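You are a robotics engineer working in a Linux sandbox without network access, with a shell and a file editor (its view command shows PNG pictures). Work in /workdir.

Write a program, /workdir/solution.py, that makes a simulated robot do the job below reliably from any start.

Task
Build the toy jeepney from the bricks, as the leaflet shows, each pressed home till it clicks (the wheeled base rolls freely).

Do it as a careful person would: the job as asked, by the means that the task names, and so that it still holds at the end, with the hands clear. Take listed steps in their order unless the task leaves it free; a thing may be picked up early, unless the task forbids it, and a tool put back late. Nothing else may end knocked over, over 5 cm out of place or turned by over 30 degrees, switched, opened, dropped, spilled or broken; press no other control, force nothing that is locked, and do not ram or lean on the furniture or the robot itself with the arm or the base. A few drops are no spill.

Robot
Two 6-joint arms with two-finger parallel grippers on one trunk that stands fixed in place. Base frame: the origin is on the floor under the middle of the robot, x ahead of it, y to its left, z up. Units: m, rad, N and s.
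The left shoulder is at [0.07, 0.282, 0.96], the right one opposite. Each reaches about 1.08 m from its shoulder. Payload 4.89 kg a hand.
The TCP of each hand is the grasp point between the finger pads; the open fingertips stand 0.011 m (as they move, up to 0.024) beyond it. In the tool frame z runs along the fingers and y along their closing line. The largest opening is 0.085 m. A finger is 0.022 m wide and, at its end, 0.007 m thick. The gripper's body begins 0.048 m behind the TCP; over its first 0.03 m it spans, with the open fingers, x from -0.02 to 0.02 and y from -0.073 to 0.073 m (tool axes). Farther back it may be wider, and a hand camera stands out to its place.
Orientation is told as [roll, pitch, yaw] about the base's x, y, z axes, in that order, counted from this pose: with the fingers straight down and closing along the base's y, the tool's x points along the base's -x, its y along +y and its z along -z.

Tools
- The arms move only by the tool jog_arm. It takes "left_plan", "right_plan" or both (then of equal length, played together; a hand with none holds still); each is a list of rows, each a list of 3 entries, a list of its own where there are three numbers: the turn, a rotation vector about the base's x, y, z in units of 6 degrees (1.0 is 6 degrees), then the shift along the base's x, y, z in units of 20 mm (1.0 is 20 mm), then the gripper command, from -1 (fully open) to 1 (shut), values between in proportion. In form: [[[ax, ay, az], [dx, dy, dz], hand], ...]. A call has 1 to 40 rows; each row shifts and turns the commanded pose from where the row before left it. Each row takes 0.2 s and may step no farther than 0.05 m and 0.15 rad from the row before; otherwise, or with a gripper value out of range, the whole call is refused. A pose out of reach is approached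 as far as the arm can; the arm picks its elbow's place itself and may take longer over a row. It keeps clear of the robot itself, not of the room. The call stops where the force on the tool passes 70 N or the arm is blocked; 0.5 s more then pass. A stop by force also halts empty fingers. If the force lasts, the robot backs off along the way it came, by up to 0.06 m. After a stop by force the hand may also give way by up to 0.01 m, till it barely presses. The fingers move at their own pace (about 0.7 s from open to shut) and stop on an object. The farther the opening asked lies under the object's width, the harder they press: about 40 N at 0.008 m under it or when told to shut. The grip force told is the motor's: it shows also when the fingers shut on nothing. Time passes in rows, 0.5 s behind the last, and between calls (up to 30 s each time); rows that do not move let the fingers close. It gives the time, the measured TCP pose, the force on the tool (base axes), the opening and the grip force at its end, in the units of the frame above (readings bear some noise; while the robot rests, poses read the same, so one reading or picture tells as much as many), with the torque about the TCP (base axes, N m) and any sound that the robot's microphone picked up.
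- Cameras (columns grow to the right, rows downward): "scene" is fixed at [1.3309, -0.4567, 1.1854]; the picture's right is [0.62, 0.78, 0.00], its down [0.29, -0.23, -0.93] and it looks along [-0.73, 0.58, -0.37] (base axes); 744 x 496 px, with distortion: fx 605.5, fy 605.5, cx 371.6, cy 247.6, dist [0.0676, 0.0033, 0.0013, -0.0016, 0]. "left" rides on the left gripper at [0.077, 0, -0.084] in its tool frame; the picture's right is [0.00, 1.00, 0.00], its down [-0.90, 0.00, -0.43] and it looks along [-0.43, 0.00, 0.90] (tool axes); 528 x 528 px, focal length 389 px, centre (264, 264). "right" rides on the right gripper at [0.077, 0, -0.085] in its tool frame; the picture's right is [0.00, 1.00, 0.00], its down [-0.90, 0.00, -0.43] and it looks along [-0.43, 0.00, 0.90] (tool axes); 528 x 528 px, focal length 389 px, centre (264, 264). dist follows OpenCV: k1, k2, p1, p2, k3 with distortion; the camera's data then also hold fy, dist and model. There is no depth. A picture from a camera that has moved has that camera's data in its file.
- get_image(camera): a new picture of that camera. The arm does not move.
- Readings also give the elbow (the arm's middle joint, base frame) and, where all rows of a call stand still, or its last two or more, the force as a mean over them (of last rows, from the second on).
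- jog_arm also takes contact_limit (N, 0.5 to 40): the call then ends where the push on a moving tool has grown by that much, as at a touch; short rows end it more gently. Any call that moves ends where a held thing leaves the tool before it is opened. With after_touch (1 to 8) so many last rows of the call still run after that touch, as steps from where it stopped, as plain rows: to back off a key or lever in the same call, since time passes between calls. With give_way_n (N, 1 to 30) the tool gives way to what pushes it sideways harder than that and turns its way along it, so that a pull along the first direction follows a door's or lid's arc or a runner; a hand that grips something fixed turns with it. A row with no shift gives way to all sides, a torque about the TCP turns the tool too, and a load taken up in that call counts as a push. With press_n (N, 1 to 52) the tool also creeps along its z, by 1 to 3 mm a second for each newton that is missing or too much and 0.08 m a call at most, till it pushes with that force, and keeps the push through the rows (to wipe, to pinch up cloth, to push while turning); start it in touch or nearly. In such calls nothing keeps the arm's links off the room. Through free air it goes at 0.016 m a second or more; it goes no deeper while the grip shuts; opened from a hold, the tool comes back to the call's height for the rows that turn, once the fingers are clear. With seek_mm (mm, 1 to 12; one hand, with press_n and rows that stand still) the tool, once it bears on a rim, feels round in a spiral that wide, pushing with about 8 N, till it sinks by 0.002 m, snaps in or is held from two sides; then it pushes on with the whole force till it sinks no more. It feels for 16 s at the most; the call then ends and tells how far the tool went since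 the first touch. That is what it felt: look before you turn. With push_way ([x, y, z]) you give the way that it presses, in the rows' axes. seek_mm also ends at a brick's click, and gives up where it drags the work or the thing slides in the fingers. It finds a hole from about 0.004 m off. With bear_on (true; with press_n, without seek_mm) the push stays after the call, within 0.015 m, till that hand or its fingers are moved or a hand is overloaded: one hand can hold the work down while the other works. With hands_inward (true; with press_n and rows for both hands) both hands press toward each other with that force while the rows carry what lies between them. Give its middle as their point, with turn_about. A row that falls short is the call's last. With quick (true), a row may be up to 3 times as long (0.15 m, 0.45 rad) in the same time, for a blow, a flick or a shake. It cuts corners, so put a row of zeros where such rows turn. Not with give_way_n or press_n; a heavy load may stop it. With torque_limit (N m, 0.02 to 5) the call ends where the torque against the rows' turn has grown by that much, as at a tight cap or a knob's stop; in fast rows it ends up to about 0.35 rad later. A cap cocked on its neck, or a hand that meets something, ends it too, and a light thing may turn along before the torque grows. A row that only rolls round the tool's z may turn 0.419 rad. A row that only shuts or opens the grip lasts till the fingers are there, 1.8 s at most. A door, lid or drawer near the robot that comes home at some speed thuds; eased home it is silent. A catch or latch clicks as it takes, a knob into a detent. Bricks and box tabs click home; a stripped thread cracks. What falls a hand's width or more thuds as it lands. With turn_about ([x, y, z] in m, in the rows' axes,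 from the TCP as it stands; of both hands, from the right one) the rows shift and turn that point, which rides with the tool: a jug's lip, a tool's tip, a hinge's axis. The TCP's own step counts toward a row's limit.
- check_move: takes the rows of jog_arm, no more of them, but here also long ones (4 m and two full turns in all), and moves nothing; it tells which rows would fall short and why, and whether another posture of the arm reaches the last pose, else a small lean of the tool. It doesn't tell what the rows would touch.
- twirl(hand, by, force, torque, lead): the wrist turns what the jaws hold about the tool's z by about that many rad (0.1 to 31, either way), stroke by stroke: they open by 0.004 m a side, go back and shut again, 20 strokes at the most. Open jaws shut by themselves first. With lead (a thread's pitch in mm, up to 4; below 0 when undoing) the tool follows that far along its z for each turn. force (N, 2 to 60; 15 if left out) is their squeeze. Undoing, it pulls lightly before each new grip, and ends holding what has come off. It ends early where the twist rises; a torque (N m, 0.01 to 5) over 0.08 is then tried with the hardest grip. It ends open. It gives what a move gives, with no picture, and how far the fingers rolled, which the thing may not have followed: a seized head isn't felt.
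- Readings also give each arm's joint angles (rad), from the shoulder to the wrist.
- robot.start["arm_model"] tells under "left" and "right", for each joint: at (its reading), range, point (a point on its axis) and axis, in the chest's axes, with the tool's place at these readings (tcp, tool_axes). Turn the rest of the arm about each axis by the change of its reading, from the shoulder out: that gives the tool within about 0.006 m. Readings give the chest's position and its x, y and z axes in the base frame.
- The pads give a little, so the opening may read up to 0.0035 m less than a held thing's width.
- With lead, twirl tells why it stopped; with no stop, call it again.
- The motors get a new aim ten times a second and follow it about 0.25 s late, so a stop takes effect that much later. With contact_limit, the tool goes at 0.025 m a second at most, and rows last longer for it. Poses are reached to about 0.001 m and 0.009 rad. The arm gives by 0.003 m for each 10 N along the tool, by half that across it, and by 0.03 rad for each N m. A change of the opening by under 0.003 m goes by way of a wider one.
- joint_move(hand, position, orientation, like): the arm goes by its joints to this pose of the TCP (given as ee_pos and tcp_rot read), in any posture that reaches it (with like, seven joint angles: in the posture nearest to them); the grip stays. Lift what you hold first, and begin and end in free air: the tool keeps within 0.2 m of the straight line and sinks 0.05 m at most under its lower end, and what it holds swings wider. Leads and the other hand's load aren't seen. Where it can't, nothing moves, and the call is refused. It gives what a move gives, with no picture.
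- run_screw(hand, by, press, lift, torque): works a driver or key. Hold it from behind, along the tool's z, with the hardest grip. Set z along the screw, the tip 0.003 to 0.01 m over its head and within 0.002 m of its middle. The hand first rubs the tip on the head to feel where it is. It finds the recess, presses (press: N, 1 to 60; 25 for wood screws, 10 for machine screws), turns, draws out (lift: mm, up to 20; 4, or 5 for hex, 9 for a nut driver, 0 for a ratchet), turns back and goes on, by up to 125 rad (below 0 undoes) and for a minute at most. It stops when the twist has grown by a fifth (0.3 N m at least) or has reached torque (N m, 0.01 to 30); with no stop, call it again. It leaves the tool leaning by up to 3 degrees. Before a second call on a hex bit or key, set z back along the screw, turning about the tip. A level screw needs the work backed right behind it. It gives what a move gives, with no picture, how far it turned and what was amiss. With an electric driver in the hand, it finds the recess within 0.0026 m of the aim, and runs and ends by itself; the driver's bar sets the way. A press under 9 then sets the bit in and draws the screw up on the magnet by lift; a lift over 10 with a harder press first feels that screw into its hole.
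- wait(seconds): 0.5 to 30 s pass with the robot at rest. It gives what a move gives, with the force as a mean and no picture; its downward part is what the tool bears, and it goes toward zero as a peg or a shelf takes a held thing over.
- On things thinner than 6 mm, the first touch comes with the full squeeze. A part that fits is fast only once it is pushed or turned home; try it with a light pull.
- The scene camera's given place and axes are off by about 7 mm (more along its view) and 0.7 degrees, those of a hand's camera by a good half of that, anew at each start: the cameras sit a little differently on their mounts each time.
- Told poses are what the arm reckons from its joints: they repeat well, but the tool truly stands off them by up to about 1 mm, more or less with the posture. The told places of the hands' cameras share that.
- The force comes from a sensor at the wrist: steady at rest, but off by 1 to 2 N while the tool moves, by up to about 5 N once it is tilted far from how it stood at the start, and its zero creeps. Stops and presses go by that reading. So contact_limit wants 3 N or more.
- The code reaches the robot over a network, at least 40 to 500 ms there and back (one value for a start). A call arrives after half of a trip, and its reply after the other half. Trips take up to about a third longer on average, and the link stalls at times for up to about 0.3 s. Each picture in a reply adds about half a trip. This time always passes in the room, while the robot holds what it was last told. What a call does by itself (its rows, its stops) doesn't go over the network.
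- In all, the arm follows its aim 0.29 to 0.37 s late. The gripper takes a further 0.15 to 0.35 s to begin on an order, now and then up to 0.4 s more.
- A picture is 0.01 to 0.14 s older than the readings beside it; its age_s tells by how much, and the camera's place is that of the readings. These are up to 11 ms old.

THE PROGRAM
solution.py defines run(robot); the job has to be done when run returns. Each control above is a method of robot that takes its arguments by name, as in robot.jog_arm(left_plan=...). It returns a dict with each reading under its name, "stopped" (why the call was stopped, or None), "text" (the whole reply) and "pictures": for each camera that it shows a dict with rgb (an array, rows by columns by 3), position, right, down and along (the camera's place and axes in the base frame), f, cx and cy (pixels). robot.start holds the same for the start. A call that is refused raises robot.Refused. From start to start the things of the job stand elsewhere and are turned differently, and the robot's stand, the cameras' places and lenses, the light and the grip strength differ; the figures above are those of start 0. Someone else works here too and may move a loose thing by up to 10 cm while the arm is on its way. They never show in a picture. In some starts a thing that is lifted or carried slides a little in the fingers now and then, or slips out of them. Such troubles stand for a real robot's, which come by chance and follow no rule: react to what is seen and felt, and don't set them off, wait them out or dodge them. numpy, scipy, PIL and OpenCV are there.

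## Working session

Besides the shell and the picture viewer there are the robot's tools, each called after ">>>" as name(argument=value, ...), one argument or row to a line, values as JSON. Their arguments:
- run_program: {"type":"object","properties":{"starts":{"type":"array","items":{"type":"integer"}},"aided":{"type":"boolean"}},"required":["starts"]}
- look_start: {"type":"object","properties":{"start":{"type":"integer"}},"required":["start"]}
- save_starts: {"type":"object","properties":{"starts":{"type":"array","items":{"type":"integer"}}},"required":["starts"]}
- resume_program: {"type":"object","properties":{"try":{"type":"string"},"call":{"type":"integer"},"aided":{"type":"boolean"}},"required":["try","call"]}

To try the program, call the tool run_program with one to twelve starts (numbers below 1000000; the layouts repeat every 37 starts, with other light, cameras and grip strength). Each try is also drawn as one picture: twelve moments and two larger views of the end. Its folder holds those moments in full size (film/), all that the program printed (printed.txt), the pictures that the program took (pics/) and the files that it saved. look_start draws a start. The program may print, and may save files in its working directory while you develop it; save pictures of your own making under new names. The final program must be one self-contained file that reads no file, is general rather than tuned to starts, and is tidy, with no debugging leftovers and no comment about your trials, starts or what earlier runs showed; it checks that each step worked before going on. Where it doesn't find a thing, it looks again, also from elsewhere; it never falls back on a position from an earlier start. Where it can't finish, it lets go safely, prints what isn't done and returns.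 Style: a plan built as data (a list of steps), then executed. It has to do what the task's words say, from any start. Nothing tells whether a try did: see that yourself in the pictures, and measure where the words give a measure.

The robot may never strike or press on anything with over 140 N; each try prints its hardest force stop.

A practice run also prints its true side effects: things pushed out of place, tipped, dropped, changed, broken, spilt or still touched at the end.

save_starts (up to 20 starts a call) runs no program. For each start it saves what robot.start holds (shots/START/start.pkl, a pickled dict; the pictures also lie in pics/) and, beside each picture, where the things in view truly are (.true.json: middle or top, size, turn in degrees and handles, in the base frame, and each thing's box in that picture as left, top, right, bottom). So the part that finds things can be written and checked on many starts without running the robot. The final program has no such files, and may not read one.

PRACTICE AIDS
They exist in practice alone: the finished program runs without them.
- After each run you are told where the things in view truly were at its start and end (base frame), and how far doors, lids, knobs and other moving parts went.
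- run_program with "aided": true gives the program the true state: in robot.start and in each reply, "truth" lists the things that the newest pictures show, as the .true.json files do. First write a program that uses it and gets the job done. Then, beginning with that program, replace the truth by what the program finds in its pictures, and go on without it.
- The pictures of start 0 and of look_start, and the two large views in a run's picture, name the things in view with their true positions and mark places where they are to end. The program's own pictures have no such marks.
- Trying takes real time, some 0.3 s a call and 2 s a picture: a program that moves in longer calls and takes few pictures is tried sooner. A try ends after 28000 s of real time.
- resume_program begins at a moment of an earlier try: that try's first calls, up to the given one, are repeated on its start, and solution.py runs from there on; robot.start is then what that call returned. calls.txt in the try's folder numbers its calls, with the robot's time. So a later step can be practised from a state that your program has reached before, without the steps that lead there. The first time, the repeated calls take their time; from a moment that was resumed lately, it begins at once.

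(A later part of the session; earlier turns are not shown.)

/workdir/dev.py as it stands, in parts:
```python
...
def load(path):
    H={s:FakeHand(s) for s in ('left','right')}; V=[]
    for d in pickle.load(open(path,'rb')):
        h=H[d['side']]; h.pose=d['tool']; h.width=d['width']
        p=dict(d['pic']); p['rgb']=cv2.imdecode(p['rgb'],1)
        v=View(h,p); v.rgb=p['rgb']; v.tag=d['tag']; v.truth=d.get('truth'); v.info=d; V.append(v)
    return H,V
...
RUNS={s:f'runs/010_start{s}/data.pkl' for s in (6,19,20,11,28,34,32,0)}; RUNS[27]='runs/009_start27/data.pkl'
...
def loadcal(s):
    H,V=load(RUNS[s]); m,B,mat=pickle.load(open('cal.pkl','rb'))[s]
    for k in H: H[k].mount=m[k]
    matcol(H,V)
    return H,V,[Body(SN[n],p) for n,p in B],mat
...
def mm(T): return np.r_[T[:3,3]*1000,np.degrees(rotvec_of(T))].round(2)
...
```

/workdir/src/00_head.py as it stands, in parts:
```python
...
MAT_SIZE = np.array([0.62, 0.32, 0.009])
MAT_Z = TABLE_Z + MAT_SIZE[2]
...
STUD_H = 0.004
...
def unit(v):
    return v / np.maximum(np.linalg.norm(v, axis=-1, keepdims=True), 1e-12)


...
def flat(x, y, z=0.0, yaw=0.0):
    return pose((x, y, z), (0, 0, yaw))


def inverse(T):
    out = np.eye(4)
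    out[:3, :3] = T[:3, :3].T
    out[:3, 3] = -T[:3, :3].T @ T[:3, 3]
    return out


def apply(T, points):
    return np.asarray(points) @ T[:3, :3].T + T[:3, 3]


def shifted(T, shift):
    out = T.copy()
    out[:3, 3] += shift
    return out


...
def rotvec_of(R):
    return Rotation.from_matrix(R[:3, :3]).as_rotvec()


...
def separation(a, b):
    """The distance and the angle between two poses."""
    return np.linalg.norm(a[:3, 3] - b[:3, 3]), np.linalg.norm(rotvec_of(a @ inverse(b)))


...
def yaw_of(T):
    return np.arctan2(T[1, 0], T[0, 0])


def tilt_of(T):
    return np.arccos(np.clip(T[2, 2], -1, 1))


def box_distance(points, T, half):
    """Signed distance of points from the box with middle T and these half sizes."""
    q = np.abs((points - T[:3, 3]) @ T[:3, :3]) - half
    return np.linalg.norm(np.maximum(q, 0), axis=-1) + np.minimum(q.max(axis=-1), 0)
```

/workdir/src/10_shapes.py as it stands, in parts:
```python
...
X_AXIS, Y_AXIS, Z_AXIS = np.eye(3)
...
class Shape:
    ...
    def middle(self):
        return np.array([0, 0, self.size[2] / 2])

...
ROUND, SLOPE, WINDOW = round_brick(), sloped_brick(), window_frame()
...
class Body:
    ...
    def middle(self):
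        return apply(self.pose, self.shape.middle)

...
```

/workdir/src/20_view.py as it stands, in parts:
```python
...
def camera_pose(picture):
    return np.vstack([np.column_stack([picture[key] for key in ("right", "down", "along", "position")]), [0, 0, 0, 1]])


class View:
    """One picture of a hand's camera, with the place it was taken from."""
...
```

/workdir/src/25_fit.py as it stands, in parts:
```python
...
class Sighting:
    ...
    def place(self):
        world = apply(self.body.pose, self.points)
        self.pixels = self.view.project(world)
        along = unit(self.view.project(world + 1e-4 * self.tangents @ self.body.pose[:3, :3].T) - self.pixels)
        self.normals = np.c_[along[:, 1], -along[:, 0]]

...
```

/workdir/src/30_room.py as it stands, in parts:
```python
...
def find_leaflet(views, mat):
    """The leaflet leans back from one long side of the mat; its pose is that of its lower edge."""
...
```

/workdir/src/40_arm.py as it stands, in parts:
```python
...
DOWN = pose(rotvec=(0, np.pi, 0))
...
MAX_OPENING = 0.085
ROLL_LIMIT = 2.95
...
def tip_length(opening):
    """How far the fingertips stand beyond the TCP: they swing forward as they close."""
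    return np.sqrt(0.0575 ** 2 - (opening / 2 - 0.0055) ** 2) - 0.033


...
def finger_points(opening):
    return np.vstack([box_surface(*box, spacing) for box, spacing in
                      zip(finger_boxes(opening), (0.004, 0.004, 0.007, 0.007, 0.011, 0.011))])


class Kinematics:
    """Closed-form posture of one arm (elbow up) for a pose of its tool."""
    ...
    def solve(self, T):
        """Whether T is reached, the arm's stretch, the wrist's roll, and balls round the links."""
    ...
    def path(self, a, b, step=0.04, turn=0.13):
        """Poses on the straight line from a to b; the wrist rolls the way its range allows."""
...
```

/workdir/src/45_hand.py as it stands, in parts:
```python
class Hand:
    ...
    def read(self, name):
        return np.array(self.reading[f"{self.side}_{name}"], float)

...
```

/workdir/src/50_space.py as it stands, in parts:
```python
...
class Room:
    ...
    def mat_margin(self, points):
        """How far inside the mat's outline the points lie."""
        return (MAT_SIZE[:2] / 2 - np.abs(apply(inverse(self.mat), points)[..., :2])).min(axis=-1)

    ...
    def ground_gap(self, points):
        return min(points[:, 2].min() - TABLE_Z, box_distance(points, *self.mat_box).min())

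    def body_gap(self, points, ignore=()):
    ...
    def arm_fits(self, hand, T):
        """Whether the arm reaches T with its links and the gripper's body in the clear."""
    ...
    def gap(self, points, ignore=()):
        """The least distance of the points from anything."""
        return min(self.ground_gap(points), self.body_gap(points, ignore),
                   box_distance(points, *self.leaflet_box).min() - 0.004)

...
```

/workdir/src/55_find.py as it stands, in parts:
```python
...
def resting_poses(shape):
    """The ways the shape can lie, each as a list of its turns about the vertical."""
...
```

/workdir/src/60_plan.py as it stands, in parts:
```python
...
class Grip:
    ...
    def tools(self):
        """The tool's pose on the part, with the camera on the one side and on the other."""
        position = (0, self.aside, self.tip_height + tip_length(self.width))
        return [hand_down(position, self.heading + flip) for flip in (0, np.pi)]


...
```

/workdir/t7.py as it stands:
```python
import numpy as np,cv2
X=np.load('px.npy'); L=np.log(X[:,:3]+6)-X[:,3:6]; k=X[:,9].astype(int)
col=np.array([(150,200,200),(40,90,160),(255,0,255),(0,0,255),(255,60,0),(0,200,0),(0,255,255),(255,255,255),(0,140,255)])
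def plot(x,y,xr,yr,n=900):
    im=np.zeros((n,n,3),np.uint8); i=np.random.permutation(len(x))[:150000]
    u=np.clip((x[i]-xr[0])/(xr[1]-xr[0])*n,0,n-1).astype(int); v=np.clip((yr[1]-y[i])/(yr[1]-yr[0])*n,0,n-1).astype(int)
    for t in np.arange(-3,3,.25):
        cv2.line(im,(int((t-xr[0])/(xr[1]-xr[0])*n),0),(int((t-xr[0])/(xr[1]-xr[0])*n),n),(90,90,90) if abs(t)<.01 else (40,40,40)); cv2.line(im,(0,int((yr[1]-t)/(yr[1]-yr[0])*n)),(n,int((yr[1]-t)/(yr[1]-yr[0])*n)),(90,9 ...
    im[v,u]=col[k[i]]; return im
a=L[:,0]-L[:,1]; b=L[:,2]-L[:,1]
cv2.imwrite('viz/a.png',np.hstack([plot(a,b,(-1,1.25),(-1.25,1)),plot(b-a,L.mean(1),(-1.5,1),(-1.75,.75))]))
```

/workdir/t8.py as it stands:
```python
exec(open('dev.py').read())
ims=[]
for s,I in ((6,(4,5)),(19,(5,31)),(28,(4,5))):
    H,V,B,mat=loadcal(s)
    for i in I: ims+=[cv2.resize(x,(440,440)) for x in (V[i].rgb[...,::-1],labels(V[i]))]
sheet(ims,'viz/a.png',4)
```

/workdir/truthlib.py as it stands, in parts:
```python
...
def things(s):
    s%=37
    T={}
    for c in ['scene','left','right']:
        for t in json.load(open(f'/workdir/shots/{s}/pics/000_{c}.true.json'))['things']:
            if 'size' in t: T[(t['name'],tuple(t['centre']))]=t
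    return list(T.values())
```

View /workdir/start0/pics/000_scene.png

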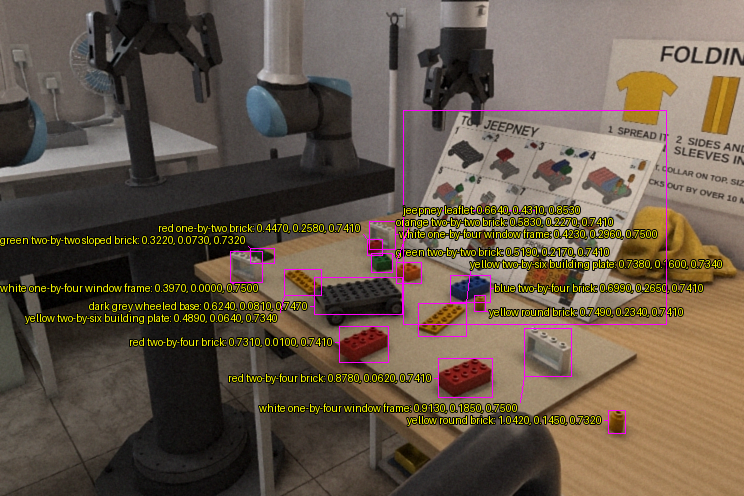

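```bash
cd /workdir && ls runs viz | head -80 && cat truthlib.py && cat runs/012_start0/printed.txt | head -90
```

```text
runs:
003_start0
004_start0
005_start0
006_start0
007_start0
008_start2
008_start27
009_start27
010_start0
010_start11
010_start19
010_start20
010_start28
010_start32
010_start34
010_start6
011_start0
012_start0

viz:
a.png
leaf0.png
leaf1.png
leaf2.png
leaf3.png
import json,pickle,numpy as np
def things(s):
    s%=37
    T={}
    for c in ['scene','left','right']:
        for t in json.load(open(f'/workdir/shots/{s}/pics/000_{c}.true.json'))['things']:
            if 'size' in t: T[(t['name'],tuple(t['centre']))]=t
    return list(T.values())
left [ 1.99  4.62  2.22  0.27 -0.24  0.02]
right [-3.98 -0.53  2.91 -0.27 -0.24  0.39]
15
None
grip 0.0635 40.0
G expected [   0.      0.     25.16 -127.28 -127.28    0.  ] by reading [  0.2   -0.43  25.32 127.31 126.96  -0.08]
G seen [ -0.    -0.06  25.61 126.96 126.87   0.14]
   hover 23 rel [ 0.95  0.2  24.83  0.19 -0.28  0.15] car [624.3   81.17 729.71   0.27  -0.06  70.75] cam-vs-reading [-0.17  0.13 -0.26]
G seen [  0.33  -0.04  25.38 127.15 126.85  -0.37]
offset (0, 0, 0)
   low 24 rel [ 0.9  -0.35  7.32 -0.4  -0.14  0.23] car [624.32  81.09 729.79   0.36  -0.09  70.77] cam-vs-reading [-0.29  0.07 -0.2 ]
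   F [-0.18 -0.37  1.36] stopped in row 7 (left hand): the force on the tool changed by as much as was asked; the commanded pose now lies on the row's line, as far along as the tool got
   touch 25 rel [ 1.16 -0.59  4.39 -0.52 -0.13  0.23] car [624.29  80.94 729.62   0.46  -0.1   70.79] cam-vs-reading [-0.16  0.34 -0.08]
   F [-2.78  1.27 11.36] []
   13N 26 rel [ 1.17 -0.75  4.3  -0.38  0.14  0.12] car [623.93  80.19 729.52   0.59  -0.08  70.81] cam-vs-reading [-0.21  0.16  0.09]
offset (1, 0, 0)
   low 27 rel [ 0.42  0.73  6.25  0.19 -0.08  0.1 ] car [623.84  80.3  729.69   0.56  -0.04  70.8 ] cam-vs-reading [-0.11  0.15  0.12]
   F [0.27 0.82 0.41] stopped in row 6 (left hand): the force on the tool changed by as much as was asked; the commanded pose now lies on the row's line, as far along as the tool got
   touch 28 rel [ 0.14 -0.12  3.84  0.41  0.01  0.1 ] car [623.71  81.1  730.02   0.36  -0.27  70.83] cam-vs-reading [-0.17  0.19 -0.16]
   F [-3.13  1.68 11.8 ] []
   13N 29 rel [ 0.15 -0.23  3.13  0.17 -0.07  0.16] car [623.66  80.69 729.72   0.46  -0.09  70.76] cam-vs-reading [-0.22  0.61 -0.03]
offset (2, 0, 0)
   low 30 rel [ 1.11  0.4   6.45 -0.51  0.17  0.14] car [624.1   81.73 729.52   0.81   0.05  70.42] cam-vs-reading [-0.14  0.17  0.16]
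   F [0.36 0.39 1.4 ] stopped in row 8 (left hand): the force on the tool changed by as much as was asked; the commanded pose now lies on the row's line, as far along as the tool got
   touch 31 rel [ 1.81 -0.2   3.41 -0.45  0.11  0.14] car [624.21  81.71 729.5    0.86   0.01  70.42] cam-vs-reading [-0.2   0.17 -0.06]
   F [-2.98  1.04 11.29] []
   13N 32 rel [ 0.18 -0.2   3.27 -0.33  0.08  0.13] car [624.79  82.84 729.59   0.71  -0.04  70.43] cam-vs-reading [-0.15  0.21 -0.13]
offset (3, 0, 0)
   low 33 rel [ 3.35  0.62  7.59 -0.14  0.05 -0.05] car [625.23  82.87 729.07   0.85   0.14  70.12] cam-vs-reading [-0.18  0.07 -0.08]
   F [-0.14  0.59  0.63] stopped in row 8 (left hand): the force on the tool changed by as much as was asked; the commanded pose now lies on the row's line, as far along as the tool got
   touch 34 rel [ 2.56 -0.13  3.03 -0.23  0.08  0.03] car [624.61  83.87 730.03   0.94   0.15  69.99] cam-vs-reading [-0.2   0.39 -0.01]
   F [-3.61  1.46 11.67] []
   13N 35 rel [ 2.19 -0.27  3.08 -0.06  0.06  0.13] car [625.07  84.73 729.87   0.83   0.08  69.92] cam-vs-reading [-0.27  0.39 -0.05]
offset (0, 1, 0)
   low 36 rel [ 0.36  0.31  5.73 -0.52 -0.33  0.12] car [624.49  84.49 731.14   0.94   0.73  69.89] cam-vs-reading [ 0.12  0.03 -0.09]
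   F [-0.49  0.46  1.51] stopped in row 8 (left hand): the force on the tool changed by as much as was asked; the commanded pose now lies on the row's line, as far along as the tool got
   touch 37 rel [ 0.14 -0.19  3.28  0.65  0.21  0.12] car [624.31  84.4  729.71   0.7    0.13  69.9 ] cam-vs-reading [-0.28  0.14 -0.07]
   F [-3.86  0.87 11.57] []
   13N 38 rel [ 0.15 -0.21  3.2   0.72  0.3   0.08] car [624.29  83.99 729.64   0.67  -0.01  69.94] cam-vs-reading [-0.31  0.13 -0.1 ]
offset (0, 2, 0)
   low 39 rel [ 0.05  1.58  7.09 -0.15 -0.01  0.01] car [623.88  84.3  730.15   0.68  -0.07  70.03] cam-vs-reading [-0.29  0.18 -0.12]
   F [-0.18  0.53  0.83] stopped in row 8 (left hand): the force on the tool changed by as much as was asked; the commanded pose now lies on the row's line, as far along as the tool got
   touch 40 rel [ 0.14  1.43  2.92 -0.06 -0.05  0.16] car [623.88  84.33 729.84   0.55  -0.06  69.83] cam-vs-reading [-0.38  0.18 -0.03]
   F [-1.54  0.53 10.85] []
   13N 41 rel [ 0.26  1.21  2.86 -0.18 -0.1   0.33] car [623.91  84.38 729.77   0.53  -0.07  69.68] cam-vs-reading [-0.45  0.31 -0.01]
offset (0, 3, 0)
   low 42 rel [0.1  2.08 6.71 0.11 0.03 0.35] car [623.65  84.69 730.53   0.48  -0.28  69.64] cam-vs-reading [ 0.01  0.09 -0.11]
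   F [0.1  0.13 1.36] stopped in row 9 (left hand): the force on the tool changed by as much as was asked; the commanded pose now lies on the row's line, as far along as the tool got
   touch 43 rel [-0.31  2.53  1.39  0.09 -0.05  0.18] car [623.21  84.39 731.14   0.45  -0.21  69.82] cam-vs-reading [-0.13  0.33 -0.13]
   F [-2.57  1.05 11.1 ] []
   13N 44 rel [-0.4   2.31  1.15  0.03 -0.02  0.02] car [622.97  84.5  731.39   0.52  -0.19  69.98] cam-vs-reading [-0.16  0.16 -0.1 ]
offset (0, 0, 3)
   low 45 rel [0.43 0.12 6.97 0.2  0.07 2.13] car [623.06  84.78 731.62   0.36  -0.27  70.96] cam-vs-reading [-0.03  0.37 -0.06]
   F [-0.43 -0.03  1.19] stopped in row 9 (left hand): the force on the tool changed by as much as was asked; the commanded pose now lies on the row's line, as far along as the tool got
   touch 46 rel [0.89 0.07 1.13 0.25 0.18 2.27] car [622.75  84.94 731.56   0.46  -0.43  71.4 ] cam-vs-reading [-0.24  0.15 -0.03]
   F [-3.19  0.81 10.93] []
   13N 47 rel [ 0.63 -0.17  0.97  0.25  0.45  1.76] car [622.31  84.84 731.81   0.6   -0.68  71.9 ] cam-vs-reading [-0.13  0.31  0.14]
offset (-1.5, -1.5, 0)
   low 48 rel [-1.24 -1.33  6.74  0.03  0.21  0.06] car [622.69  84.5  732.41   0.7   -0.79  71.97] cam-vs-reading [-0.21  0.27 -0.02]
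   F [0.02 0.4  1.14] stopped in row 9 (left hand): the force on the tool changed by as much as was asked; the commanded pose now lies on the row's line, as far along as the tool got
   touch 49 rel [-0.39 -0.7   1.35  0.01  0.5  -0.28] car [623.14  83.95 731.65   0.94  -0.97  72.33] cam-vs-reading [-0.29  0.01  0.38]
   F [-3.    1.32 10.36] []
   13N 50 rel [-0.09 -0.48  2.38 -0.17  0.58 -0.26] car [623.22  83.12 730.92   1.04  -0.86  72.29] cam-vs-reading [-0.13  0.52 -0.3 ]
G seen [  0.1    0.05  25.59 127.02 126.59  -0.38]
   touch 51 rel [ 1.26  1.37  3.35  0.34  0.42 -0.12] car [623.62  83.53 729.85   1.03  -1.01  72.13] cam-vs-reading [-0.3   0.37 -0.01]
   F [-8.2   2.9  31.14] ['heard: click']
   40N 52 rel [ 0.57  1.    0.22 -0.48  0.7   0.21] car [623.71  83.6  729.54   1.06  -0.9   71.89] cam-vs-reading [-0.15  0.5   0.02]
```

```bash
cd /workdir && python3 -c "
from truthlib import *
for t in things(6):
    if 'leaf' in t['name'] or 'one-by-two' in t['name'] or t['name'] not in ('x',) and 'brick' not in t['name'] and 'plate' not in t['name'] and 'window' not in t['name']: print(t)
import collections
print(collections.Counter(len(things(s)) for s in range(37)))
"; cat t9.py | head -30; grep -n "mat" t5.py t6.py t7.py t8.py | head -20; ls runs/012_start0; tail -12 runs/012_start0/calls.txt | cut -c1-200
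```

```text
{'name': 'dark grey wheeled base', 'centre': [0.648, 0.106, 0.747], 'size': [0.128, 0.09, 0.036], 'yaw': 12.0, 'tilt': 0, 'foot_top_z': [0.729, 0.765]}
{'name': 'red one-by-two brick', 'centre': [0.329, 0.147, 0.728], 'size': [0.032, 0.016, 0.023], 'yaw': 87.0, 'tilt': 90, 'foot_top_z': [0.72, 0.736]}
Counter({16: 20, 15: 17})
exec(open('dev.py').read())
for s in [int(a) for a in sys.argv[1:]] or RUNS:
    H,V,B,mat=loadcal(s); T=truths(V)
    for h in H.values(): h.doubt=0.002
    lf=find_leaflet([v for v in V if v.tag=='over'],mat)[1]; room=Room(mat,lf)
    W=[v for v in V if v.tag in('over','survey')]
    c=apply(mat,corners_of((-.47,-.3,0),(.47,.3,0)))
    t=time.time(); F=detect(W,INV,room,[*c.min(0)[:2],.726],[*c.max(0)[:2],.76]); print(s,len(F),'%.1fs'%(time.time()-t),'min score %.2f'%min(b.score for b in F))
    compare(F,T)
t5.py:14:    H,V,B,mat=loadcal(s)
t5.py:25:        if not seen.match_edges(px): continue
t6.py:4:    H,V,B,mat=loadcal(s); T=[t for t in truths(V) if t['tilt']!=0]
t6.py:5:    lf=find_leaflet([v for v in V if v.tag=='over'],mat)[1]
t6.py:7:        lab=np.full(v.log.shape[:2],-1); names=['mat','wood','dark','red','blue','green','yellow','white','orange']
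t6.py:8:        m=v.outline([apply(mat,corners_of((-.3,-.15,.009),(.3,.15,.009)))])
t6.py:9:        m2=v.outline([apply(mat,corners_of((-.33,-.0,0),(.35,.175,0)))])&~cv2.dilate(v.outline([apply(mat,corners_of((-.318,-.168,0),(.318,.168,.009)))]),np.ones((3,3)))
t6.py:24:                R.append(np.c_[px,np.tile(v.hand.mat_colour,(len(px),1)),np.tile(v.matc if v.matc is not None else v.hand.mat_colour,(len(px),1)),np.tile([k,s,vi,v.hand.side=='left'],(len(px),1))])
t8.py:4:    H,V,B,mat=loadcal(s)
calls.txt
data.pkl
film
film.png
pics
printed.txt
solution.py
125 210.5 s jog_arm
126 210.6 s get_image
127 212.8 s jog_arm
128 212.9 s get_image
129 214.3 s jog_arm
130 215.5 s jog_arm
131 217.9 s jog_arm
132 218.0 s get_image
133 221.4 s jog_arm
134 221.5 s get_image
135 223.9 s jog_arm
136 225.3 s jog_arm
```

```bash
cd /workdir && python3 -c "
import json
for s in (0,6,20):
    j=json.load(open(f'shots/{s}/pics/000_scene.true.json'))
    print(j.keys())
    for t in j['things']:
        if 'brick' not in t['name'] and 'plate' not in t['name'] and 'window' not in t['name']: print(t)
"
cat > t15.py <<'EOF'
exec(open('dev.py').read())
for s in RUNS:
    H,V,B,mat=loadcal(s)
    lf=find_leaflet([v for v in V if v.tag=='over'],mat)[1]
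    L=[t for t in things(s) if 'leaf' in t['name']]
    print(s,mm(mat)[[0,1,5]],mm(lf)[[0,1,5]],mm(inverse(mat)@lf)[[0,1,5]],[(t['centre'],t['yaw']) for t in L])
EOF
python3 t15.py
```

```text
dict_keys(['time_s', 'things'])
{'name': 'dark grey wheeled base', 'centre': [0.624, 0.081, 0.747], 'size': [0.128, 0.09, 0.036], 'yaw': 71.0, 'tilt': 0, 'foot_top_z': [0.729, 0.765], 'box': [314, 277, 402, 314]}
{'name': 'jeepney leaflet', 'centre': [0.664, 0.431, 0.853], 'size': [0.42, 0.193, 0.265], 'yaw': 2.0, 'tilt': 0, 'foot_top_z': [0.72, 0.985], 'box': [403, 110, 666, 324]}
dict_keys(['time_s', 'things'])
{'name': 'dark grey wheeled base', 'centre': [0.648, 0.106, 0.747], 'size': [0.128, 0.09, 0.036], 'yaw': 12.0, 'tilt': 0, 'foot_top_z': [0.729, 0.765], 'box': [309, 233, 352, 282]}
{'name': 'toy wheel', 'centre': [0.592, 0.135, 0.743], 'moves': 'turns', 'axis': [-0.2, 0.98, 0.0], 'pivot': [0.592, 0.135, 0.743], 'now': -0.0, 'shut_open': [0.0, 360.0], 'box': [301, 268, 310, 285]}
dict_keys(['time_s', 'things'])
{'name': 'dark grey wheeled base', 'centre': [0.708, 0.047, 0.747], 'size': [0.128, 0.09, 0.036], 'yaw': 135.0, 'tilt': 0, 'foot_top_z': [0.729, 0.765], 'box': [236, 261, 319, 309]}
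{'name': 'toy wheel', 'centre': [0.645, 0.053, 0.743], 'moves': 'turns', 'axis': [-0.71, -0.71, 0.0], 'pivot': [0.645, 0.053, 0.743], 'now': 0.0, 'shut_open': [0.0, 360.0], 'box': [271, 295, 290, 311]}
6 [666.4  149.52   0.41] [700.59 353.24   1.27] [ 35.66 203.46   0.86] []
19 [644.64 -75.76 -44.83] [785.59  36.31 -44.54] [ 20.95 178.85   0.29] []
20 [714.4  -82.16 -45.38] [863.35  27.5  -44.29] [ 26.58 183.05   1.09] []
11 [645.28 100.24  -0.69] [665.76 281.55  -1.43] [ 18.3  181.54  -0.74] [([0.667, 0.378, 0.853], -1.0)]
28 [715.68 148.24  -0.69] [726.08 337.95  -1.89] [  8.12 189.82  -1.2 ] []
34 [784.8   58.64 -44.83] [907.83 189.75 -45.34] [ -5.18 179.72  -0.52] []
32 [711.84  49.68  -0.14] [736.66 243.88   1.3 ] [ 24.35 194.26   1.43] [([0.734, 0.34, 0.853], 2.0)]
0 [661.28 152.08   0.41] [669.71 336.2    2.19] [  9.76 184.05   1.78] [([0.664, 0.431, 0.853], 2.0)]
27 [786.72  64.4  -44.83] [950.63 192.71 -44.89] [ 25.79 206.55  -0.06] []
```

```bash
cd /workdir && cat > src/45_hand.py <<'EOF'
class Hand:
    """One arm with its gripper and camera; keeps track of the pose it was last told."""

    def __init__(self, robot, side):
        self.robot, self.side = robot, side
        self.arm = Kinematics(robot.start, side)
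        self.reading = robot.start
        self.aim = self.pose
        self.opening = MAX_OPENING
        self.told_mount = inverse(self.pose) @ camera_pose(robot.start["pictures"][side])
        self.mount = np.eye(4)
        self.doubt = 0.005
        self.mat_colour = None
        self.clicks = 0
        self.held = self.hold = None

    def read(self, name):
        return np.array(self.reading[f"{self.side}_{name}"], float)

    @property
    def pose(self):
        T = pose(self.read("ee_pos"))
        T[:3, :3] = Rotation.from_euler("xyz", self.read("tcp_rot")).as_matrix()
        return T @ DOWN

    @property
    def width(self):
        return float(self.read("gripper_width"))

    @property
    def force(self):
        has_mean = f"{self.side}_mean force" in self.reading
        return self.read("mean force" if has_mean else "ft_force")

    @property
    def load(self):
        """Points on the held body, in the tool frame."""
        return apply(self.hold, self.held.shape.points[::3]) if self.held else np.zeros((0, 3))

    def follow(self, poses, opening=None, **options):
        """Takes the tool through the poses, one a row; returns why it stopped short, or None."""
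        if opening is not None:
            self.opening = float(np.clip(opening, 0, MAX_OPENING))
        grip = 1 - 2 * self.opening / MAX_OPENING
        for first in range(0, len(poses), 40):
            chain = [self.aim] + list(poses[first:first + 40])
            rows = [[(rotvec_of(b @ inverse(a)) / np.radians(6)).tolist(),
                     ((b[:3, 3] - a[:3, 3]) / 0.02).tolist(), grip] for a, b in itertools.pairwise(chain)]
            self.reading = self.robot.jog_arm(**{f"{self.side}_plan": rows}, **options)
            self.clicks += sum(line.count("click") for line in self.reading["text"].splitlines()
                               if line.startswith("heard"))
            self.aim = chain[-1]
            heard(self, options) #D
            if self.reading["stopped"]:
                self.aim = self.pose
                return self.reading["stopped"]
        shift, turn = separation(self.aim, self.pose)
        if shift > 0.0015 or turn > 0.015 or "press_n" in options:
            self.aim = self.pose
        return None

    def line(self, T, step=0.04, **options):
        return self.follow(self.arm.path(self.aim, T, step) + [T], **options)

    def rise(self, height, step=0.02, **options):
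        return self.line(shifted(self.aim, height * Z_AXIS), step, **options)

    def rest(self, rows=1, **options):
        return self.follow([self.aim] * rows, **options)

    def picture(self):
        return View(self, self.robot.get_image(camera=self.side)["pictures"][self.side])


EOF
cat > src/65_grasp.py <<'EOF'
# ---------------------------------------------------------------- choosing hands and grips

CARRY_Z = MAT_Z + 0.052
SPARE_OPENINGS = (0.016, 0.010, 0.005)
PITCHES = np.radians([0, 15, -15, 25, -25, 35, -35, 45, -45, 55, -55])
PAD = np.stack(np.meshgrid(np.linspace(-0.011, 0.011, 12), [0], np.linspace(-0.026, 0, 14)), -1).reshape(-1, 3)


@dataclass
class Move:
    """Takes a body from start to goal (None: its place on the car) with the tool at this pose on it."""
    hand: Hand
    body: Body
    start: np.ndarray
    tool: np.ndarray
    width: float
    opening: float
    cost: float
    goal: np.ndarray = None


def way_up(T):
    """The steepest direction in which open fingers can leave what stands between them."""
    return unit(Z_AXIS - T[:3, 1] * T[2, 1])


def tumble_rank(T):
    """0 for a part that stands upright, 1 for one on its side, 2 for one on its studs."""
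    return round(tilt_of(T) / (np.pi / 2))


def closing_lines(body):
    """The level directions in which the fingers can close on the body, each with its width there."""
    R, size = body.pose[:3, :3], body.shape.size
    if body.shape is ROUND and tumble_rank(body.pose) == 1:
        lines = [(unit(np.cross(R[:, 2], Z_AXIS)), size[0]), (R[:, 2], size[2] + STUD_H)]
    elif body.shape is ROUND:
        lines = [(R @ (np.cos(a), np.sin(a), 0), size[0]) for a in np.arange(6) * np.pi / 6]
    else:
        lines = zip(R.T, size + (0, 0, STUD_H))
    return [(axis, width) for axis, width in lines if abs(axis[2]) < 0.6 and width < 0.07]


class Planner:
    """Works out the next move that brings a part toward its place."""

    def __init__(self, room, hands, car):
        self.room, self.hands, self.car = room, hands, car

    def reaches(self, hand, T, stretch=0.80):
        _, needed, roll, _ = hand.arm.solve(T)
        return (needed < stretch and abs(roll) < ROLL_LIMIT - 0.2
                and all(self.room.arm_fits(hand, shifted(T, height * way_up(T))) for height in (0, 0.05)))

    def opening_for(self, hand, T, width, body):
        """The widest useful opening with which the fingers can come down to T round the body, or None."""
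        if self.reaches(hand, T) and self.room.ground_gap(apply(T, finger_points(width))) > 0.0008:
            for spare in SPARE_OPENINGS:
                points = apply(T, finger_points(width + spare))
                if all(self.room.gap(points + height * way_up(T), [body]) > 0.002 - 0.0015 * (height == 0)
                       for height in (0, 0.004, 0.015, 0.03)):
                    return width + spare
        return None

    def mounts(self, step, car_pose):
        """The hands and grips with which the step's part can be pressed on, as (hand, tool, width, cost)."""
        found = []
        for hand, (rank, grip) in itertools.product(self.hands, enumerate(step.grips)):
            for tool in grip.tools():
                T = car_pose @ step.slot @ tool
                if self.reaches(hand, T, 0.785) and self.room.gap(apply(T, finger_points(grip.width + 0.008)),
                                                                  [self.car]) > 0.003:
                    found.append((hand, tool, grip.width, rank + hand.arm.solve(T)[1]))
        return found

    def direct(self, body, mounts):
        """The best move that takes the body straight to the car, or None."""
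        moves = []
        for turn, (hand, tool, width, cost) in itertools.product(range(body.shape.turns), mounts):
            start = body.pose @ flat(0, 0, 0, 2 * np.pi * turn / body.shape.turns)
            opening = tumble_rank(start) == 0 and self.opening_for(hand, start @ tool, width, body)
            if opening:
                cost += (0.1 * abs(hand.arm.solve(start @ tool)[2]) - 80 * (opening - width)
                         + np.linalg.norm(body.middle - self.car.middle))
                moves.append(Move(hand, body, start, tool, width, opening, cost))
        return min(moves, key=lambda move: move.cost, default=None)

    def grip_at(self, body, axis, width, pitch):
        """The tool's pose for closing along axis, with as much of the pads on the body's middle as the ground allows."""
        T = np.eye(4)
        T[:3, 1], T[:3, 2] = axis, -unit(Z_AXIS - axis * axis[2])
        T[:3, 0] = np.cross(axis, T[:3, 2])
        T = T @ pose(rotvec=(0, pitch, 0))
        pad = PAD + tip_length(width) * Z_AXIS
        top = apply(body.pose, body.shape.corners)[:, 2].max()
        T[:3, 3] = body.middle + max(top - 0.03 - body.middle[2], 0) * way_up(T) - T[:3, 2] * (tip_length(width) - 0.008)
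        for _ in range(4):
            T = shifted(T, max(0.0013 - self.room.ground_gap(apply(T, finger_points(width))), 0) * way_up(T))
            points = apply(T, pad)
            touching = box_distance(points, body.pose @ pose(body.shape.middle), body.shape.size / 2) < 0
            if touching.sum() < 5:
                return None, 0
            along = np.cross(axis, way_up(T))
            T = shifted(T, along * (along @ (body.middle - points[touching].mean(axis=0))))
        return T, touching.sum()

    def loose_grips(self, body):
        """All ways to take the body up as it lies, the best first."""
        moves = []
        for (axis, width), sign, pitch in itertools.product(closing_lines(body), (1, -1), PITCHES):
            T, contact = self.grip_at(body, sign * axis, width, pitch)
            for hand in self.hands if contact else ():
                opening = self.opening_for(hand, T, width, body)
                if opening:
                    _, stretch, roll, _ = hand.arm.solve(T)
                    cost = abs(pitch) + 5 / contact + 0.05 * abs(roll) + 8 * max(stretch - 0.75, 0) - 60 * (opening - width)
                    moves.append(Move(hand, body, body.pose, inverse(body.pose) @ T, width, opening, cost))
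        return sorted(moves, key=lambda move: move.cost)

    def free_spots(self, body, shun):
        """Places on the mat with room for the body, the handiest first."""
        radius = np.linalg.norm(body.shape.size[:2]) / 2
        grid = apply(self.room.mat, np.stack(np.meshgrid(np.arange(-0.28, 0.29, 0.02), np.arange(-0.14, 0.15, 0.02),
                                                         [MAT_SIZE[2] + 0.005]), -1).reshape(-1, 3))
        gaps = np.min([box_distance(grid, *box) for box in [self.room.leaflet_box] + [
            box for other in self.room.bodies if other is not body for box in other.boxes]], axis=0) - radius
        cost = (np.linalg.norm(grid - body.middle, axis=1) + 0.3 * np.linalg.norm(grid - self.car.middle, axis=1)
                - 8 * np.minimum(gaps, 0.03) - 4 * np.minimum(self.room.mat_margin(grid) - radius, 0.04))
        usable = (gaps > -0.3 * radius) & (self.room.mat_margin(grid) > 0.6 * radius + 0.015)
        for point in shun:
            usable &= np.linalg.norm(grid - point, axis=1) > radius + 0.07
        chosen = []
        for spot in grid[usable][np.argsort(cost[usable])]:
            if all(np.linalg.norm(spot - other) > 0.035 for other in chosen):
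                chosen.append(spot)
        return chosen

    def stands_free(self, body, P):
        """Whether the body at P stands on the mat, clear of the others."""
        points = apply(P, body.shape.points[::5])
        return self.room.mat_margin(points).min() > 0.012 and self.room.body_gap(points, [body]) > 0.012

    def relay(self, body, rank, suits, shun=()):
        """The best move that sets the body down with this tumble rank at a pose that suits, or None."""
        rests = [T for turns in resting_poses(body.shape, all_round=True) for T in turns if tumble_rank(T) == rank]
        grips, verdicts = self.loose_grips(body), {}
        for spots in np.split(np.array(self.free_spots(body, shun)).reshape(-1, 3), [4, 12]):
            for move, (k, spot) in itertools.product(grips, enumerate(spots)):
                if body.shape is ROUND:
                    rests = [T @ flat(0, 0, 0, yaw_of(inverse(T) @ self.level_grip(T, move))) for T in rests] #D
                options = []
                for n, rest in enumerate(rests):
                    goal = shifted(rest, (*spot[:2], MAT_Z))
                    T = goal @ move.tool
                    if abs(T[2, 1]) < 0.2 and T[2, 2] < -0.5 and move.hand.arm.solve(T)[0]:
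                        options.append((separation(goal, body.pose)[1], n, goal))
                for _, n, goal in sorted(options, key=lambda option: option[:2]):
                    key = (*spot, n)
                    if verdicts.get(key, True) and self.opening_for(move.hand, goal @ move.tool, move.width, body):
                        if key not in verdicts:
                            verdicts[key] = self.stands_free(body, goal) and suits(goal)
                        if verdicts[key]:
                            move.goal = goal
                            return move
        return None
EOF
```

```text
(no output)
```

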